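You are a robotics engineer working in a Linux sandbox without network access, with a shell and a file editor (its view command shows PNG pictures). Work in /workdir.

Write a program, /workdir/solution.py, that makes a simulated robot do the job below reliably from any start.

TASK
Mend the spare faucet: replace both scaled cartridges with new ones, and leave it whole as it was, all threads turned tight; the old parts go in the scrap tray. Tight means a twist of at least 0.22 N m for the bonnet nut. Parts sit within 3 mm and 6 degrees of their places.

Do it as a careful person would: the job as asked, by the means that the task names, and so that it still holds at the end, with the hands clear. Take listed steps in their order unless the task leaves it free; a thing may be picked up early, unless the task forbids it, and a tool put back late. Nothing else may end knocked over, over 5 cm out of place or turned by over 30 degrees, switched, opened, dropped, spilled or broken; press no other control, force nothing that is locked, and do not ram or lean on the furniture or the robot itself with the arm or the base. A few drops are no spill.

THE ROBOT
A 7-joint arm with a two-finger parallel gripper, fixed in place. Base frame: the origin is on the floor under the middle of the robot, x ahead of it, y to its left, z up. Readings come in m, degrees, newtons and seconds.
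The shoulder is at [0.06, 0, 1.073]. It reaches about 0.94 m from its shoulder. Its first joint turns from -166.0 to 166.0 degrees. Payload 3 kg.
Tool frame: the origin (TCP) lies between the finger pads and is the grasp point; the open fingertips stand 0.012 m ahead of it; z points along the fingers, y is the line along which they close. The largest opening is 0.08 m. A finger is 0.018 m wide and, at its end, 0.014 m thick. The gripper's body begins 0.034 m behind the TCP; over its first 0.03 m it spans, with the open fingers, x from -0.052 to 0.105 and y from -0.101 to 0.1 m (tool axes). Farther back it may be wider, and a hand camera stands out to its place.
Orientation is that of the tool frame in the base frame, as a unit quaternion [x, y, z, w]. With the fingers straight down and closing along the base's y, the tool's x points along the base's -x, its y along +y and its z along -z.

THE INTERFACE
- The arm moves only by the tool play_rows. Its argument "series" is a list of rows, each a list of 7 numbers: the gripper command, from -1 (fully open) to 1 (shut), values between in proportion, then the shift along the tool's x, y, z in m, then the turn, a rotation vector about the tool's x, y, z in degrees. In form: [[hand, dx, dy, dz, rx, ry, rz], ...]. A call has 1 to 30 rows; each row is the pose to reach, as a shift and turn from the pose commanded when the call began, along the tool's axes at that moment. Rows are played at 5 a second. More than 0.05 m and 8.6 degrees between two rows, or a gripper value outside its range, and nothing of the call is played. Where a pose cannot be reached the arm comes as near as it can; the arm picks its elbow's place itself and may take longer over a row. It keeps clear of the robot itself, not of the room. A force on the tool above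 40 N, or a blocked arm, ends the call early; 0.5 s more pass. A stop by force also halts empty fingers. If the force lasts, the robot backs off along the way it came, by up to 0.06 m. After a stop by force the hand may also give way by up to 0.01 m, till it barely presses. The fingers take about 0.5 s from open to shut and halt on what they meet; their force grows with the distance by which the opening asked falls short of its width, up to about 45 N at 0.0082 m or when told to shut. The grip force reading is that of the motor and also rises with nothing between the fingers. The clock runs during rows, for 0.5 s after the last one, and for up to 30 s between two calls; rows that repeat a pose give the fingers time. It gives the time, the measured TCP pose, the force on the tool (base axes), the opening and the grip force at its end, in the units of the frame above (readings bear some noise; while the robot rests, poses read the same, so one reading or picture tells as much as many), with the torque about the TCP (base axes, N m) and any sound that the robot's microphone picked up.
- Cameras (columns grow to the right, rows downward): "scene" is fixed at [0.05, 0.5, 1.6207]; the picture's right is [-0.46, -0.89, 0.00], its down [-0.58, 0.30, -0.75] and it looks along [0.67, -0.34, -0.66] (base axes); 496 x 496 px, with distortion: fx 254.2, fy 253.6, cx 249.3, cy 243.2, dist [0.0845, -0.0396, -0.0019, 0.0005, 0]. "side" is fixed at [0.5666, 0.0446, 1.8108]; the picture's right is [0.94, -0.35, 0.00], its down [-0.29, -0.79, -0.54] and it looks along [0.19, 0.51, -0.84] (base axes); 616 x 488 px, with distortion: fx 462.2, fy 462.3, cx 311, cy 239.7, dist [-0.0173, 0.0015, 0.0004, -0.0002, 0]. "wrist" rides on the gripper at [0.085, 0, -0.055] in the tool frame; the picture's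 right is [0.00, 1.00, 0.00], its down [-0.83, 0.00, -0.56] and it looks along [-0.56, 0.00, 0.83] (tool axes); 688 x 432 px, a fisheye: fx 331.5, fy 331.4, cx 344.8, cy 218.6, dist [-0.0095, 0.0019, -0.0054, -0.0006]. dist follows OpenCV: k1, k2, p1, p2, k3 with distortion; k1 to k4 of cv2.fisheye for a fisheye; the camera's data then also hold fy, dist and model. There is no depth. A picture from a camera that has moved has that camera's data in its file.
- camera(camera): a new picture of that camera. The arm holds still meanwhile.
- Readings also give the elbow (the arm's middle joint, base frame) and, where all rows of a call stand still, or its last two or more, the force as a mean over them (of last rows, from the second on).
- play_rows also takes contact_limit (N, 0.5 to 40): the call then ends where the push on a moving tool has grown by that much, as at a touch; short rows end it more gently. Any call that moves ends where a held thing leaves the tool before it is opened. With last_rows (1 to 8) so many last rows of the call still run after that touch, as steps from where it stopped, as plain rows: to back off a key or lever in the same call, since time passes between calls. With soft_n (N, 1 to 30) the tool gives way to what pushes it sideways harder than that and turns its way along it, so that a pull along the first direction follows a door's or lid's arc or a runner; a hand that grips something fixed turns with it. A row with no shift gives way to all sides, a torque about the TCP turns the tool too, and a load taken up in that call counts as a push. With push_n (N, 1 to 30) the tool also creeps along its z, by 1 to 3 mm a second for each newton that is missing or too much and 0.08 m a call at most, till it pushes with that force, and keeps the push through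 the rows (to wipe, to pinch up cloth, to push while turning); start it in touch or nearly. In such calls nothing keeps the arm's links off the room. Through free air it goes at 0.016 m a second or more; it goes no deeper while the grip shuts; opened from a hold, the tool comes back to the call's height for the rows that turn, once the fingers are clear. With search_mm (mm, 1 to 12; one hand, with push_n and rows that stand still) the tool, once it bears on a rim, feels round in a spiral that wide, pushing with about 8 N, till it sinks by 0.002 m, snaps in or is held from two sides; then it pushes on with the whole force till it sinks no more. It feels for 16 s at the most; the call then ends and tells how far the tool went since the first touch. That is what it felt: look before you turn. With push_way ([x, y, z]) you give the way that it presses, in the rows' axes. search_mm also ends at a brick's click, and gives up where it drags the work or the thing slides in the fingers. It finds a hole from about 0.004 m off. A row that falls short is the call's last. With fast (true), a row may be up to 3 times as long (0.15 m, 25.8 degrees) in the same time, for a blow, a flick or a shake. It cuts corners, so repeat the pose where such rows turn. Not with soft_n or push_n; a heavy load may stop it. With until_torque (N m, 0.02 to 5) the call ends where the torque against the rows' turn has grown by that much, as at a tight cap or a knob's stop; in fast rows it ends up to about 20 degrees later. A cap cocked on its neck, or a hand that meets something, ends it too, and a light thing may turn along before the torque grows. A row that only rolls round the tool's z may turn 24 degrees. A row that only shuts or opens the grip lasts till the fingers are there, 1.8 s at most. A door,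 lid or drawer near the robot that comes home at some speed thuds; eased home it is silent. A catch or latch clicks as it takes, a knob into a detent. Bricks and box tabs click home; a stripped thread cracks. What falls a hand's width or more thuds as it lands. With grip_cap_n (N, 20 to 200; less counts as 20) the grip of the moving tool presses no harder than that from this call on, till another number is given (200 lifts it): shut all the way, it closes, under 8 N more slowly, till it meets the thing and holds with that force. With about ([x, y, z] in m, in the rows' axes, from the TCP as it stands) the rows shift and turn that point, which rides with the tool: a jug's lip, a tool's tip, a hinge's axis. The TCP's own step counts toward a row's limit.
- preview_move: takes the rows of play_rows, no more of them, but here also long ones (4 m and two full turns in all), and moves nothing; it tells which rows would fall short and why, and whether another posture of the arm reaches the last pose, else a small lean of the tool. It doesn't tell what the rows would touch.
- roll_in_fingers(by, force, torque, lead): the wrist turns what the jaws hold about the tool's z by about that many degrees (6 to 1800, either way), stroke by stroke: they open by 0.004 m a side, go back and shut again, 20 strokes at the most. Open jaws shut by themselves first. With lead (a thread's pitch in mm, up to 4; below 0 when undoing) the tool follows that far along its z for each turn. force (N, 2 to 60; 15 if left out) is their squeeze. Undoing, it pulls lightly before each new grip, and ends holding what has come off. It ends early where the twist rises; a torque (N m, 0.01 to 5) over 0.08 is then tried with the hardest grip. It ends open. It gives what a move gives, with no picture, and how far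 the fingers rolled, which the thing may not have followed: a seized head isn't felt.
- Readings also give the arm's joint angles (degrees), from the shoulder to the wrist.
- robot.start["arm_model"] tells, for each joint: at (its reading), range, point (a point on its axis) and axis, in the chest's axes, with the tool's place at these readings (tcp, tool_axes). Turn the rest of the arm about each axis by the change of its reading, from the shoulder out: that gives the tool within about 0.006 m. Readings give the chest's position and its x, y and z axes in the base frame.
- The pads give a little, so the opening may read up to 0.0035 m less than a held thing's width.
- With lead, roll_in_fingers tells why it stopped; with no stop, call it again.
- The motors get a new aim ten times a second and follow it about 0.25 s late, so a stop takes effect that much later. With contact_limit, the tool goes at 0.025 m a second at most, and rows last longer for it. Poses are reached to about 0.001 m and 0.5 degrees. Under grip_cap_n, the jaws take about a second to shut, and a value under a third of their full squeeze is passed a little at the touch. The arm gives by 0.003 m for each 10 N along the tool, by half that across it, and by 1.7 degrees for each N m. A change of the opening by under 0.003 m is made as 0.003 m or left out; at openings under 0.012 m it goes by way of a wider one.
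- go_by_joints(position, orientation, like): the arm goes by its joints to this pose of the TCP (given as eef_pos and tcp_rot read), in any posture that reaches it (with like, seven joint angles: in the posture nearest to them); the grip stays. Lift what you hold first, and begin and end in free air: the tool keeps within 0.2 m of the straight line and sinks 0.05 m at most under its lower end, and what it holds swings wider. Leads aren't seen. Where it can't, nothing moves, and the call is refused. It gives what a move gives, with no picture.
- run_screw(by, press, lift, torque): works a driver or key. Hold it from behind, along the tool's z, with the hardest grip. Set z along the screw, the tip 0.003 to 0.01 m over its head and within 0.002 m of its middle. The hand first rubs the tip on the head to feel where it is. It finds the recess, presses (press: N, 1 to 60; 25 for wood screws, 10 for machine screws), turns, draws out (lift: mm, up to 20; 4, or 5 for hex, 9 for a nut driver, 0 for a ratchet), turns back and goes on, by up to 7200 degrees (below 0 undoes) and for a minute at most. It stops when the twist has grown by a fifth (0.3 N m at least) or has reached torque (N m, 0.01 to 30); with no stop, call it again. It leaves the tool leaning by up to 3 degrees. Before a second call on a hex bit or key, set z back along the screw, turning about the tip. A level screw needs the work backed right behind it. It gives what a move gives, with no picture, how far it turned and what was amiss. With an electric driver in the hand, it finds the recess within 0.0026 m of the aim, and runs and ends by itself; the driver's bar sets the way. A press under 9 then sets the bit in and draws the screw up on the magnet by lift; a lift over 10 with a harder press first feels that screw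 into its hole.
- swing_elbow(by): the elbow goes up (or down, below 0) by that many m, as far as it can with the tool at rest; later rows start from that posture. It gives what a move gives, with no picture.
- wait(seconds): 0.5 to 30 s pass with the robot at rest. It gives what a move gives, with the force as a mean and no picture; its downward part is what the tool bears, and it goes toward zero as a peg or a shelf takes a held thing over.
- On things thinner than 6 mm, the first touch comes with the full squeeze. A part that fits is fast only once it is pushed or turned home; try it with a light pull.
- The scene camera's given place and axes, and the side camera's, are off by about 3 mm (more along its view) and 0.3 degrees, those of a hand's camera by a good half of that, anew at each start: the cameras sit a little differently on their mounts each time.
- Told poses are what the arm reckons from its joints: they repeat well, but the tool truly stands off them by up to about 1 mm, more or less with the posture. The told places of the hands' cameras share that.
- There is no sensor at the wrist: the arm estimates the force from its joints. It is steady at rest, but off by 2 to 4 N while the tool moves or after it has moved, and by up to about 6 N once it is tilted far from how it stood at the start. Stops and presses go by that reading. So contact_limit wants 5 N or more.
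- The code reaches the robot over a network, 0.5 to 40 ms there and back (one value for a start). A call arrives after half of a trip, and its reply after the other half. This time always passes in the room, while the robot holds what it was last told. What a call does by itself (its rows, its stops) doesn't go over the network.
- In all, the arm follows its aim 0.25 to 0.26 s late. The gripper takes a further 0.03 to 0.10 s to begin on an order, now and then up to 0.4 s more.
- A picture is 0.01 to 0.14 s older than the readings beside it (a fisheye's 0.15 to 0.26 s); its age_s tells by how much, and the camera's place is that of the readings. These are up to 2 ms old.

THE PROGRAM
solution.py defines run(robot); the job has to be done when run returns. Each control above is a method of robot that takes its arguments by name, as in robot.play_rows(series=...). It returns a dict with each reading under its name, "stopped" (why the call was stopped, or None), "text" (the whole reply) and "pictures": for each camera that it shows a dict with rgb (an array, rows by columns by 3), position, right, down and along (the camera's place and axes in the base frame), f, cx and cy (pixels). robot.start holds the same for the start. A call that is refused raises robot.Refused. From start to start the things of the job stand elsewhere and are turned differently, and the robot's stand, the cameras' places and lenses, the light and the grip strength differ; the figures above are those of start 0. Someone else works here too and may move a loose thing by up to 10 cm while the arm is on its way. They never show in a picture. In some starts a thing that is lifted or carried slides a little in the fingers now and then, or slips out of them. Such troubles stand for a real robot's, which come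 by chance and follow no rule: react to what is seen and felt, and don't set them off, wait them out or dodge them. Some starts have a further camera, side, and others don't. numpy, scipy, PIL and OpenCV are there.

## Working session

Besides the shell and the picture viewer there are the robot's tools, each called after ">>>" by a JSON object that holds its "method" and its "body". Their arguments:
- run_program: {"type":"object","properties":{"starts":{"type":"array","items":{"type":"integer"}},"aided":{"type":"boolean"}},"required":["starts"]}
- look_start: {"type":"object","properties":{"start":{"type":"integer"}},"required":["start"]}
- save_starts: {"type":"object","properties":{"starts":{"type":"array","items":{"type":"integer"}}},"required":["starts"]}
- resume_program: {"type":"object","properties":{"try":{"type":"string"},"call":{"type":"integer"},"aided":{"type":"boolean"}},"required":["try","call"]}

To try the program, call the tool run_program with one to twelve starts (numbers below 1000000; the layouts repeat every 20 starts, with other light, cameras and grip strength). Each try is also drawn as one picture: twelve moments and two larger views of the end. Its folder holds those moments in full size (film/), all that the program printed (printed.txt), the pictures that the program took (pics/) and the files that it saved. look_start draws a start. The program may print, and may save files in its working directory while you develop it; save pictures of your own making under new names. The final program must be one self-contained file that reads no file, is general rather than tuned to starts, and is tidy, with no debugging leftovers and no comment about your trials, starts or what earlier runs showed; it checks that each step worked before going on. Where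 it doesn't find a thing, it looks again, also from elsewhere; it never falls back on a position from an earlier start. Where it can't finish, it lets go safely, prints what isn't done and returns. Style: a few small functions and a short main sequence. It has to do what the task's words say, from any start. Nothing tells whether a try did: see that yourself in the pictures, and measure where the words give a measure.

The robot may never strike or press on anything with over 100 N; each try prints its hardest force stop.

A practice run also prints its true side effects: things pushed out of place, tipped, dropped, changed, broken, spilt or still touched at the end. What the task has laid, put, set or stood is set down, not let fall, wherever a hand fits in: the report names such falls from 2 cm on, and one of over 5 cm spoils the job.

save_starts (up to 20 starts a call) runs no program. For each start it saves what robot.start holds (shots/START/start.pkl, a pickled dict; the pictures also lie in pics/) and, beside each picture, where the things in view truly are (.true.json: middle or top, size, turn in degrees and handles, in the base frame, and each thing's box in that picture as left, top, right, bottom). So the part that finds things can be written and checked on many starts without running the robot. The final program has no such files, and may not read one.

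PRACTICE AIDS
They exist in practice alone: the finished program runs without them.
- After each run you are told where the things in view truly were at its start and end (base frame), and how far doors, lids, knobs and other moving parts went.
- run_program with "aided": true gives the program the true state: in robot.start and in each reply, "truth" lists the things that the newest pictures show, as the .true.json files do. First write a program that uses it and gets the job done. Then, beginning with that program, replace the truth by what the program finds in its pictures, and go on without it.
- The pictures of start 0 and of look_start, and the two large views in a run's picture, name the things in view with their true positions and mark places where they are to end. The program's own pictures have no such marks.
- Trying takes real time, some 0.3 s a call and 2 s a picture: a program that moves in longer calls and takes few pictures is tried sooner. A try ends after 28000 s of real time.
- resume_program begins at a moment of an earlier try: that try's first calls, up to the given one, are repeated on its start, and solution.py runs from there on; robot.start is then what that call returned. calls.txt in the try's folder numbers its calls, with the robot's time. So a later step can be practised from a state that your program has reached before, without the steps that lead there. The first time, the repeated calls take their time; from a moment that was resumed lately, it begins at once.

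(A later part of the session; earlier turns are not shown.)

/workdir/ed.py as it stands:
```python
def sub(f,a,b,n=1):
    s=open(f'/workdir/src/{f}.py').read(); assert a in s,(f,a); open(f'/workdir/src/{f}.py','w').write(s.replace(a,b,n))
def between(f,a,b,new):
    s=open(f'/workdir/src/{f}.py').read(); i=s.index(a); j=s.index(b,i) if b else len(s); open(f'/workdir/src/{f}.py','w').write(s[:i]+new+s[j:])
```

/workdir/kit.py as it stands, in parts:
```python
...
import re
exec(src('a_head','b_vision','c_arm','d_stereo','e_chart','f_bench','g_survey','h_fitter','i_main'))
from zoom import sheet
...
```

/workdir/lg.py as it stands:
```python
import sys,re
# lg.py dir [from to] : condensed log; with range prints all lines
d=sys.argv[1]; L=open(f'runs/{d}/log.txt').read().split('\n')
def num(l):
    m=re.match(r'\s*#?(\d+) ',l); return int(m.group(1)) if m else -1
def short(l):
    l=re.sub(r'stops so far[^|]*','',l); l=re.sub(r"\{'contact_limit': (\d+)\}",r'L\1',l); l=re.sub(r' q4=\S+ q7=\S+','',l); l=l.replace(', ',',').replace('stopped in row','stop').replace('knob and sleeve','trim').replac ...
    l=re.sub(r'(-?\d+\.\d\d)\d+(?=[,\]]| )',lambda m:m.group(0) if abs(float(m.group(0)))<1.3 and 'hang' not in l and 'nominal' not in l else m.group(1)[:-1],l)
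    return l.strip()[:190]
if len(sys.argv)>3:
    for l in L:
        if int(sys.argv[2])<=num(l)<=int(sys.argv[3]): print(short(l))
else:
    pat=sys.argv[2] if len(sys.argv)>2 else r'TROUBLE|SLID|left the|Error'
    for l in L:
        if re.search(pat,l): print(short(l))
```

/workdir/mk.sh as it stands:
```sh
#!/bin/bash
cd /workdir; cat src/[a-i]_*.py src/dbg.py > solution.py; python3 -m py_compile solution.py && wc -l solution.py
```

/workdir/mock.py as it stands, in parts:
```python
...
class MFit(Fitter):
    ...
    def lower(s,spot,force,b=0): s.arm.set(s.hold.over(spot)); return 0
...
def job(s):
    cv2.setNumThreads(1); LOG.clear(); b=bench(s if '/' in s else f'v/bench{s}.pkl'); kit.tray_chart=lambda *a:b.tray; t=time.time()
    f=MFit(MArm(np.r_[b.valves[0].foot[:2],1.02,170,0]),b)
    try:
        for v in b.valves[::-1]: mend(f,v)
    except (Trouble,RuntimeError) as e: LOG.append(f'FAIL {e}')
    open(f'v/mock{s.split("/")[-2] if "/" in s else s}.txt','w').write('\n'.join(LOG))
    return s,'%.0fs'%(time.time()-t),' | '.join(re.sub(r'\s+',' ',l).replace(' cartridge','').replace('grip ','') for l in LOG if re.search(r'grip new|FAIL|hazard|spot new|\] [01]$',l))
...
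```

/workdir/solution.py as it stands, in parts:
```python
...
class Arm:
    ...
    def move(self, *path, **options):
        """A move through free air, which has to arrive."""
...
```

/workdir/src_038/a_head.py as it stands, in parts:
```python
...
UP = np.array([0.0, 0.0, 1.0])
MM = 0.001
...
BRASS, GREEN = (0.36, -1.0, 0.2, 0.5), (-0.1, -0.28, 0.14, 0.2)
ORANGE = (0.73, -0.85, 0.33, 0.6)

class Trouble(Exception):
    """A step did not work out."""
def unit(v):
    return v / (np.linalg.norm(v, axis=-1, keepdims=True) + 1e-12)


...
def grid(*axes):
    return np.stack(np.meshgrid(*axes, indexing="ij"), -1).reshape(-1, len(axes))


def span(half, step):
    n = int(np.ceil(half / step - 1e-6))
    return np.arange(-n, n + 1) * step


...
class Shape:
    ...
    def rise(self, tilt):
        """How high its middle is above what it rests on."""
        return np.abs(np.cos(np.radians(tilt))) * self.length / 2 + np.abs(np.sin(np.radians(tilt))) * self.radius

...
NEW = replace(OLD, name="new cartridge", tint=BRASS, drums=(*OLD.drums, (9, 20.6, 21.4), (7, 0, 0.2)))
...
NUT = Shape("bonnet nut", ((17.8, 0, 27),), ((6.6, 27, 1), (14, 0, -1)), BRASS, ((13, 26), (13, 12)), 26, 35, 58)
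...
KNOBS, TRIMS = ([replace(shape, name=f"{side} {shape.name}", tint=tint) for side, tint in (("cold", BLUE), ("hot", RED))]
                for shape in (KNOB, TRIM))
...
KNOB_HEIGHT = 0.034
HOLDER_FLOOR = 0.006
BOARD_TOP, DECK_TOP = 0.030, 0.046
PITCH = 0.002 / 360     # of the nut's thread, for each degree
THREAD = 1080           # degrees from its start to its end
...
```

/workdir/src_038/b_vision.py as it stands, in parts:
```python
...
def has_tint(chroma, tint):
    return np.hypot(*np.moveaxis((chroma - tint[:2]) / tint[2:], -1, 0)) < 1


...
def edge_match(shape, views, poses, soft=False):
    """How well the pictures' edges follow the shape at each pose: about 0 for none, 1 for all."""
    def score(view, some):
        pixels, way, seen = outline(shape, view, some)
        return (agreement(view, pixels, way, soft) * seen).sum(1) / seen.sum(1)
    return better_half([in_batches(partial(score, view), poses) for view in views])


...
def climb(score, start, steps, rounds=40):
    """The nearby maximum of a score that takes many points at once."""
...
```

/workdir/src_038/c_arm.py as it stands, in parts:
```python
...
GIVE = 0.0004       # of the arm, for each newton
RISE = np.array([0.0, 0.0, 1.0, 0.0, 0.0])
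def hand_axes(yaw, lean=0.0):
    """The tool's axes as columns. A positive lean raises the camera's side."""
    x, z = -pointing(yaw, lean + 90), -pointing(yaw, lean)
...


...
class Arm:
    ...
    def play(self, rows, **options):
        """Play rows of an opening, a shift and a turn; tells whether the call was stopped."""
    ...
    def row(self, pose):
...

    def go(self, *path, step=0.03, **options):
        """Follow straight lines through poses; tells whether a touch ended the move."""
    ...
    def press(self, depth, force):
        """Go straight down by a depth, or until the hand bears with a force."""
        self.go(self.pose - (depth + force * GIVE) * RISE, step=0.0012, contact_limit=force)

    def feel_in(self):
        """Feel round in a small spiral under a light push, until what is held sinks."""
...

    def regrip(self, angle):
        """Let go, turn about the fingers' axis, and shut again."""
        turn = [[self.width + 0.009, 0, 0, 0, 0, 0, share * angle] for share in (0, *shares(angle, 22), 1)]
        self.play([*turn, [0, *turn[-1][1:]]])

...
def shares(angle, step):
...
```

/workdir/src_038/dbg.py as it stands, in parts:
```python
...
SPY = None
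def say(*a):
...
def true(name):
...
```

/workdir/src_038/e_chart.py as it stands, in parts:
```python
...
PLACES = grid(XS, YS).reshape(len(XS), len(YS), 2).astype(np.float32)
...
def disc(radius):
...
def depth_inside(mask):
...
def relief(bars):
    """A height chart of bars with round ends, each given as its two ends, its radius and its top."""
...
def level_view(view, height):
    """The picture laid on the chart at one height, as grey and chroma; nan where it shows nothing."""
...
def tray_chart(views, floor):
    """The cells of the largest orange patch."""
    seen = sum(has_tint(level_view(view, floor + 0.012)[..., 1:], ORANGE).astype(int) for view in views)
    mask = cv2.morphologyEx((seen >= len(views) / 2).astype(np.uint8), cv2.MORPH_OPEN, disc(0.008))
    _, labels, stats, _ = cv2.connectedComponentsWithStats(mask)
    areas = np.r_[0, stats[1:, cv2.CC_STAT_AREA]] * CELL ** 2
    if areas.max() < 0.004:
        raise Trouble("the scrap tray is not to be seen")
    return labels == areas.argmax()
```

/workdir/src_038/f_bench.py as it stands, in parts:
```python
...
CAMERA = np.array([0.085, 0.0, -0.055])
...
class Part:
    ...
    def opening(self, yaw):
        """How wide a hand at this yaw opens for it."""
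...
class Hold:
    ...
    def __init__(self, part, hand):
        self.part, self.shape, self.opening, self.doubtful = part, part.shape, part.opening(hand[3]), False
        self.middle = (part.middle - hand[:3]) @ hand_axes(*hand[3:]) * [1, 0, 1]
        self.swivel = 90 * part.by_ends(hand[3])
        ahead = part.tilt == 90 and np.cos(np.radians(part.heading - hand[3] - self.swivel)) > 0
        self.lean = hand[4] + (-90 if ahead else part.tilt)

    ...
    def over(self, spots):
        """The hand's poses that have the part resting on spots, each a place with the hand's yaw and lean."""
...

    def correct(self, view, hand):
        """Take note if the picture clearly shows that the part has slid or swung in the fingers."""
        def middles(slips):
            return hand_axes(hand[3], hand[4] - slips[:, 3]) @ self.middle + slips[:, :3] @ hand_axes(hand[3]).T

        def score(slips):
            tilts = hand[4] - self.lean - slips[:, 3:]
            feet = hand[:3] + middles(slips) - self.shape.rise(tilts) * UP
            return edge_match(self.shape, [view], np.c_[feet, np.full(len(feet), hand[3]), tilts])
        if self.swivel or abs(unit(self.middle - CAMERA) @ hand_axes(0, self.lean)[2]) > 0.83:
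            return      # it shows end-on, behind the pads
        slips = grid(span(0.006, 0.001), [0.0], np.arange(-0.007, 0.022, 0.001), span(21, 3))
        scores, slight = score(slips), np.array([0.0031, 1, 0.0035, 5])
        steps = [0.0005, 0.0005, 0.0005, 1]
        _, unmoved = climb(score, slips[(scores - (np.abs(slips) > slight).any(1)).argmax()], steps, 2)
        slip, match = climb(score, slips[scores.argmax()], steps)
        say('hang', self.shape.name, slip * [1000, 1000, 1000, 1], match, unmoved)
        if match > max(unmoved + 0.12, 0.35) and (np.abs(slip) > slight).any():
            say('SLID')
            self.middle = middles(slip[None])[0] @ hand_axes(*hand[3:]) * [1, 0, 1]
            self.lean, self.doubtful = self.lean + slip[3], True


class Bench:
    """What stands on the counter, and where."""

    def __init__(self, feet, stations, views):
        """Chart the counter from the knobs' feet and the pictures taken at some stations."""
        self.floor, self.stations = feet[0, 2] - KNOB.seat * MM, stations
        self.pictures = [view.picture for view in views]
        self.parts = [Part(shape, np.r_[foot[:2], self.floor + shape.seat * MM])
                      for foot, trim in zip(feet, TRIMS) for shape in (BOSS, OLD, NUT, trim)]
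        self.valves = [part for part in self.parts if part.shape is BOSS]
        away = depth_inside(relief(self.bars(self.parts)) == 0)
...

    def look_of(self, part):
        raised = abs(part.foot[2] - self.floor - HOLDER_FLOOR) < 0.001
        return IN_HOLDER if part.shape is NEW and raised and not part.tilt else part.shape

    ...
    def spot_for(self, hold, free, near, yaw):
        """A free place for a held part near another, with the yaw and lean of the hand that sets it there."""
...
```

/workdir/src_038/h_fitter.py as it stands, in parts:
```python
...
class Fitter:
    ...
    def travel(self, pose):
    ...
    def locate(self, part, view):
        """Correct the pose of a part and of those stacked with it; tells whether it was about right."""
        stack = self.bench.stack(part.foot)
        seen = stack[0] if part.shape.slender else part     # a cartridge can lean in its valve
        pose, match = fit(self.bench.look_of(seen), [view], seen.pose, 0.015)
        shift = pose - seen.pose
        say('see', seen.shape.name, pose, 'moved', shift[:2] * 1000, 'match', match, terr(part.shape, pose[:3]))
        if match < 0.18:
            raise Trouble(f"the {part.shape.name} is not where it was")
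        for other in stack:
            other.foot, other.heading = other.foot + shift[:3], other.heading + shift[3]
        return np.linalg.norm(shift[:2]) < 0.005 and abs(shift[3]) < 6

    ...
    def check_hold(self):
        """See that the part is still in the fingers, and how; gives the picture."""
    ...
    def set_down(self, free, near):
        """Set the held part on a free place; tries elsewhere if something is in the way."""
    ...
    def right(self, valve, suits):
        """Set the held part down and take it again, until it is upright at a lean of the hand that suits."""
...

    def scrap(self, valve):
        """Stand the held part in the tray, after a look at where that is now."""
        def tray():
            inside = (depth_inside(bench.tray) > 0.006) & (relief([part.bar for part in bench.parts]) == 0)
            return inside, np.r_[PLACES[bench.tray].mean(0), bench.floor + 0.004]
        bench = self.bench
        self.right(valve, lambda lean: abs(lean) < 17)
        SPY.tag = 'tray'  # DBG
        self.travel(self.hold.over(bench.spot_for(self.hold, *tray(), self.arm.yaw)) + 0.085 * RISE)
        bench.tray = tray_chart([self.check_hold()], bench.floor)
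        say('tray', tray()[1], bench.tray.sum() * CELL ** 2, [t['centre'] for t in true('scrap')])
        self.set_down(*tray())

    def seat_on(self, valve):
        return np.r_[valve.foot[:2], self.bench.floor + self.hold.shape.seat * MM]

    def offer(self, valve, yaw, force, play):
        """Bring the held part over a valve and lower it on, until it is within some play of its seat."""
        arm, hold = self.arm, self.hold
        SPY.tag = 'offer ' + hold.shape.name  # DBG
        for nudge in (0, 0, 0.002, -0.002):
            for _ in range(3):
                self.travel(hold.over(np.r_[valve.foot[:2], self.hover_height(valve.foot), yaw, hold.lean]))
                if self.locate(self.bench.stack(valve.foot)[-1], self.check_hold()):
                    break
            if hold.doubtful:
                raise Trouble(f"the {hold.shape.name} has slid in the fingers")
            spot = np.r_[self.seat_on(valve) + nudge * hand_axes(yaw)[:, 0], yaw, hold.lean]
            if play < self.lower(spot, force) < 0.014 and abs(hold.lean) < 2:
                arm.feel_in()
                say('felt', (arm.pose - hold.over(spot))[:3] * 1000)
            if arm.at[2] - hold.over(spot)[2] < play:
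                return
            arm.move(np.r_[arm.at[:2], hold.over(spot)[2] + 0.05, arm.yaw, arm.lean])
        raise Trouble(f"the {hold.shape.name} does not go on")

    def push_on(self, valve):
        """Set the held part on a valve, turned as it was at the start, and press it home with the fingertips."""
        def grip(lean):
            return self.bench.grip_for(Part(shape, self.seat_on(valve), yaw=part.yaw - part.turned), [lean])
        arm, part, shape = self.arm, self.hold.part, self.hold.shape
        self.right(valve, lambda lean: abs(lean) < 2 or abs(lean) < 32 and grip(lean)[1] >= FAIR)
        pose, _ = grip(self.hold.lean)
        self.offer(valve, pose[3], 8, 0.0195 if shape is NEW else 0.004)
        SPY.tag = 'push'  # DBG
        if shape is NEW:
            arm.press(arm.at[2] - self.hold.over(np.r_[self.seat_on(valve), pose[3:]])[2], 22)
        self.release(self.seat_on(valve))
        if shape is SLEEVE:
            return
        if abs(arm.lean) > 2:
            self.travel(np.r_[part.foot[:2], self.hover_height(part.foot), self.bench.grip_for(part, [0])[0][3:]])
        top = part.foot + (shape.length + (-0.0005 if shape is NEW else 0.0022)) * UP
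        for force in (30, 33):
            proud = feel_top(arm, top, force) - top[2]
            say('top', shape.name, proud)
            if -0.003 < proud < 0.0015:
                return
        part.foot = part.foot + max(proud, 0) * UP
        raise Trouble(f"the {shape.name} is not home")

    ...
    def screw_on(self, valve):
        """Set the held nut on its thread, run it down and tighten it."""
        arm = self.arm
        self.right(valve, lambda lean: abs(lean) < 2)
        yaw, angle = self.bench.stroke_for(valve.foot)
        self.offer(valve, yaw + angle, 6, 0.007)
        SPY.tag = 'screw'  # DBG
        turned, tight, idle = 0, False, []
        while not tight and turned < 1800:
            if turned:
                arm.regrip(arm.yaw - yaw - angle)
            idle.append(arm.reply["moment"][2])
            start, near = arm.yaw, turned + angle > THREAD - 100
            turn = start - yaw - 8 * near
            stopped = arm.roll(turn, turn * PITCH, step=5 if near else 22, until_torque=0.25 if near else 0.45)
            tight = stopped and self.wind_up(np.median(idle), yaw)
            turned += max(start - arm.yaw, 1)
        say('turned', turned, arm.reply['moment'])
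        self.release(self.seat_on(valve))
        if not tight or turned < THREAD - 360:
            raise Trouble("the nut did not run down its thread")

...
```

```bash
cd /workdir; cat > e16.py <<'E'
from ed import *
between('f_bench','    def correct(self, view, hand):','\n\nclass Bench','''    def correct(self, view, hand):
        """Take note if the picture shows that the part has slid down or swung in the fingers."""
        def middles(slips):
            return hand_axes(hand[3], hand[4] - slips[:, 2]) @ self.middle + slips[:, :2] @ hand_axes(hand[3]).T[1:]

        def score(slips):
            tilts = hand[4] - self.lean - slips[:, 2:]
            feet = hand[:3] + middles(slips) - self.shape.rise(tilts) * UP
            return edge_match(self.shape, [view], np.c_[feet, np.full(len(feet), hand[3]), tilts])
        if self.swivel or abs(unit(self.middle - CAMERA) @ hand_axes(0, self.lean)[2]) > 0.83:
            return      # it shows end-on, behind the pads
        slips = grid([0.0], np.arange(-0.003, 0.016, 0.001), span(21, 3))
        slip, match = climb(score, slips[(score(slips) - np.abs(slips) @ [0, 8, 0.008]).argmax()], [0.0005, 0.0005, 1], 2)
        say('hang', self.shape.name, slip * [1000, 1000, 1], match)
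        slip *= np.array([0, slip[1] > 0.0017, abs(slip[2]) > 5]) * (match > 0.3)
        if slip.any(): say('SLID')  # DBG
        self.middle = middles(slip[None])[0] @ hand_axes(*hand[3:])
        self.lean, self.slid = self.lean + slip[2], self.slid + slip[1]
        self.doubtful |= slip[2] != 0 or self.slid > 0.0045
''')
sub('f_bench','''        self.part, self.shape, self.opening, self.doubtful = part, part.shape, part.opening(hand[3]), False
''','''        self.part, self.shape, self.opening = part, part.shape, part.opening(hand[3])
        self.slid, self.doubtful = 0.0, False
''')
sub('c_arm','''        self.go(self.pose - (depth + force * GIVE) * RISE, step=0.0012, contact_limit=force)
''','''        depths = np.linspace(0, depth + force * GIVE, 26)[1:]
        self.play([self.row(self.pose - depth * RISE) for depth in depths], contact_limit=force)
''')
sub('c_arm','''    def regrip(self, angle):
        """Let go, turn about the fingers' axis, and shut again."""
        turn = [[self.width + 0.009, 0, 0, 0, 0, 0, share * angle] for share in (0, *shares(angle, 22), 1)]
''','''    def regrip(self, angle, sink=0.0):
        """Let go, turn about the fingers' axis, and shut again."""
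        turn = [[self.width + 0.009, 0, 0, share * sink, 0, 0, share * angle] for share in (0, *shares(angle, 22), 1)]
''')
sub('e_chart','''    return labels == areas.argmax()
''','''    return cv2.morphologyEx((labels == areas.argmax()).astype(np.uint8), cv2.MORPH_CLOSE, disc(0.02)) > 0
''')
sub('a_head','ORANGE = (0.73, -0.85, 0.33, 0.6)','ORANGE, PALE_ORANGE = (0.73, -0.85, 0.33, 0.6), (0.65, -0.65, 0.33, 0.6)')
between('h_fitter','    def scrap(self, valve):','    def seat_on','''    def scrap(self, valve):
        """Stand the held part in the tray, after a look that the tray is still there."""
        bench = self.bench
        self.right(valve, lambda lean: abs(lean) < 17)
        SPY.tag = 'tray'  # DBG
        inside = (depth_inside(bench.tray) > 0.006) & (relief([part.bar for part in bench.parts]) == 0)
        middle = np.r_[PLACES[bench.tray].mean(0), bench.floor + TRAY_FLOOR]
        spot = bench.spot_for(self.hold, inside, middle, self.arm.yaw)
        self.travel(self.hold.over(spot) + 0.085 * RISE)
        below = level_view(self.check_hold(), middle[2])[inside & (np.linalg.norm(PLACES - spot[:2], axis=2) < 0.025)]
        say('tray', middle, has_tint(below[:, 1:], PALE_ORANGE).mean(), [t['centre'] for t in true('scrap')])
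        if has_tint(below[:, 1:], PALE_ORANGE).mean() < 0.6:
            raise Trouble("the scrap tray is not where it was")
        self.set_down(inside, middle)

''')
sub('a_head','HOLDER_FLOOR = 0.006','HOLDER_FLOOR, TRAY_FLOOR = 0.006, 0.004')
sub('h_fitter','[view], seen.pose, 0.015)','[view], seen.pose, 0.03 if part.shape in TRIMS else 0.015)')
sub('h_fitter','''                arm.feel_in()
                say('felt', (arm.pose - hold.over(spot))[:3] * 1000)
            if arm.at[2] - hold.over(spot)[2] < play:
                return
''','''                arm.feel_in()
                say('felt', (arm.pose - hold.over(spot))[:3] * 1000)
                play += 0.002 * (nudge == 0)    # it may hang a little lower in the fingers than it seemed to
            if arm.at[2] - hold.over(spot)[2] < play:
                return
''')
sub('h_fitter','0.0195 if shape is NEW else 0.004','0.0205 if shape is NEW else 0.004')
sub('h_fitter','self.offer(valve, yaw + angle, 6, 0.007)','self.offer(valve, yaw + angle, 6, 0.0075)')
sub('h_fitter','''                arm.regrip(arm.yaw - yaw - angle)
''','''                height = self.seat_on(valve)[2] + NUT.grip * MM + max(THREAD - turned, 0) * PITCH
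                arm.regrip(arm.yaw - yaw - angle, np.clip(arm.at[2] - height - 0.001, 0, 0.003))
''')
E
PYTHONPATH=. python3 e16.py; ./mk.sh; python3 lg.py 038_start415 'screw n=' | cut -c1-130 | awk 'NR%3==0' | head -14
```

```text
1562 solution.py
59 [118.9] unscrew n=5  p=[0.5919,0.4194,0.9446] yaw=107.2 lean=0.2 F=[-2.6,-4.1,0.4] Mz=0.02 w=0.035 gf=39.5
62 [126.0] unscrew n=8  p=[0.5921,0.4192,0.945] yaw=35.2 lean=0.3 F=[-0.2,-1.4,0.2] Mz=0.01 w=0.0354 gf=40.0
65 [131.8] unscrew n=5  p=[0.5921,0.4194,0.9459] yaw=107.5 lean=0.1 F=[-0.3,-1.4,-0.5] Mz=0.07 w=0.0343 gf=40.3
68 [139.2] unscrew n=8  p=[0.5923,0.4191,0.9465] yaw=35.3 lean=-0.1 F=[-1.3,0.5,-1.4] Mz=0.05 w=0.035 gf=40.6
71 [144.7] unscrew n=5  p=[0.5921,0.419,0.947] yaw=107.2 lean=0.2 F=[-0.6,-0.6,-0.7] Mz=-0.02 w=0.0347 gf=40.1
74 [151.3] unscrew n=8  p=[0.5924,0.4192,0.9474] yaw=35.4 lean=0.3 F=[1.3,-1.1,-0.5] Mz=0.04 w=0.0343 gf=40.0
77 [157.1] unscrew n=5  p=[0.592,0.4193,0.9484] yaw=107.2 lean=0.3 F=[0.0,-0.6,-1.7] Mz=-0.06 w=0.0354 gf=40.0
80 [164.7] unscrew n=8  p=[0.5922,0.4194,0.9485] yaw=35.2 lean=-0.1 F=[0.2,-1.0,0.4] Mz=0.01 w=0.035 gf=39.8
83 [170.9] unscrew n=5  p=[0.5919,0.4193,0.9501] yaw=107.2 lean=0.1 F=[-0.8,-1.1,-0.8] Mz=0.05 w=0.0354 gf=40.0
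86 [175.3] unscrew n=8  p=[0.5922,0.4192,0.9497] yaw=35.1 lean=-0.0 F=[-0.6,-0.5,-0.4] Mz=0.04 w=0.0343 gf=39.4
168 [338.9] screw n=5 {'until_torque': 0.45} p=[0.5933,0.4194,0.9491] yaw=34.8 lean=-0.2 F=[2.5,0.4,0.1] Mz=0.0 w=0.0343 gf=39.7
171 [347.6] screw n=8  p=[0.5919,0.4202,0.9483] yaw=107.7 lean=0.0 F=[-0.6,-0.1,0.0] Mz=-0.03 w=0.0347 gf=40.0
174 [355.2] screw n=5 {'until_torque': 0.45} p=[0.5933,0.4197,0.9472] yaw=34.6 lean=-0.2 F=[3.6,-0.3,-0.9] Mz=0.01 w=0.035 gf=40.3
177 [362.9] screw n=8  p=[0.592,0.4197,0.9472] yaw=107.1 lean=-0.0 F=[0.0,-2.3,-0.1] Mz=0.03 w=0.0347 gf=39.7
```

```bash
cd /workdir; cat > e17.py <<'E'
from ed import *
between('h_fitter','            if play < self.lower(spot, force) < 0.014','            arm.move(np.r_[arm.at[:2], hold.over(spot)[2] + 0.05','''            gap = self.lower(spot, force)
            if play < gap < 0.014 and abs(hold.lean) < 2:
                arm.feel_in()
                say('felt', (arm.pose - hold.over(spot))[:3] * 1000)
                gap = arm.at[2] - hold.over(spot)[2] - 0.002    # it may hang a little lower than it seems to
            if gap < play:
                return
''')
E
PYTHONPATH=. python3 e17.py; ./mk.sh; sed -n '/def offer/,/def push_on/p' solution.py; timeout 300 python3 mock.py 3 7 | cut -c1-300; cp -r src src_039
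```

```text
1563 solution.py
    def offer(self, valve, yaw, force, play):
        """Bring the held part over a valve and lower it on, until it is within some play of its seat."""
        arm, hold = self.arm, self.hold
        SPY.tag = 'offer ' + hold.shape.name  # DBG
        for nudge in (0, 0, 0.002, -0.002):
            for _ in range(3):
                self.travel(hold.over(np.r_[valve.foot[:2], self.hover_height(valve.foot), yaw, hold.lean]))
                if self.locate(self.bench.stack(valve.foot)[-1], self.check_hold()):
                    break
            if hold.doubtful:
                raise Trouble(f"the {hold.shape.name} has slid in the fingers")
            spot = np.r_[self.seat_on(valve) + nudge * hand_axes(yaw)[:, 0], yaw, hold.lean]
            gap = self.lower(spot, force)
            if play < gap < 0.014 and abs(hold.lean) < 2:
                arm.feel_in()
                say('felt', (arm.pose - hold.over(spot))[:3] * 1000)
                gap = arm.at[2] - hold.over(spot)[2] - 0.002    # it may hang a little lower than it seems to
            if gap < play:
                return
            arm.move(np.r_[arm.at[:2], hold.over(spot)[2] + 0.05, arm.yaw, arm.lean])
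        raise Trouble(f"the {hold.shape.name} does not go on")

    def push_on(self, valve):
multiprocessing.pool.RemoteTraceback: 
"""
Traceback (most recent call last):
  File "/workdir/mock.py", line 27, in job
    for v in b.valves[::-1]: mend(f,v)
                             ~~~~^^^^^
  File "<string>", line 1494, in mend
  File "<string>", line 1477, in shift
  File "<string>", line 1331, in scrap
  File "<string>", line 568, in level_view
AttributeError: 'NoneType' object has no attribute 'read'
"""

The above exception was the direct cause of the following exception:

Traceback (most recent call last):
  File "/workdir/mock.py", line 33, in <module>
    for r in P.imap(job,sys.argv[1:] or [str(i) for i in range(20)]): print(*r,flush=True)
             ~~~~~~^^^^^^^^^^^^^^^^^^^^^^^^^^^^^^^^^^^^^^^^^^^^^^^^^
AttributeError: 'NoneType' object has no attribute 'read'
```

```bash
cd /workdir; cat > e18.py <<'E'
from ed import *
between('h_fitter','        below = level_view(self.check_hold()','            raise Trouble("the scrap tray is not where','''        if not bench.shows_tray(self.check_hold(), spot):
''')
sub('f_bench','''    def look_of(self, part):''','''    def shows_tray(self, view, spot):
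        """Whether a picture shows the tray's floor around a spot."""
        around = self.tray & (np.linalg.norm(PLACES - spot[:2], axis=2) < 0.025)
        say('tray', has_tint(level_view(view, spot[2])[around][:, 1:], PALE_ORANGE).mean())
        return has_tint(level_view(view, spot[2])[around][:, 1:], PALE_ORANGE).mean() > 0.5

    def look_of(self, part):''')
E
PYTHONPATH=. python3 e18.py; ./mk.sh; sed -i 's/kit.tray_chart=lambda \*a:b.tray/b.shows_tray=lambda *a:True/' mock.py; timeout 400 python3 mock.py 3 7 | cut -c1-300; rm -r src_039; cp -r src src_039
```

```text
1567 solution.py
3 72s new [ 0.624 0.601 0.917 46.819 -10. ] 5 part [0.624 0.601 0.86 0. 0. ] | new [ 0.408 0.665 0.917 77.377 0. ] 5 part [0.408 0.665 0.86 0. 0. ] | hazard 0.012
7 79s new [ 0.502 0.469 0.917 46.698 0. ] 5 part [0.502 0.469 0.86 0. 0. ] | new [ 0.705 0.179 0.917 15.51 0. ] 5 part [0.705 0.179 0.86 0. 0. ]
```

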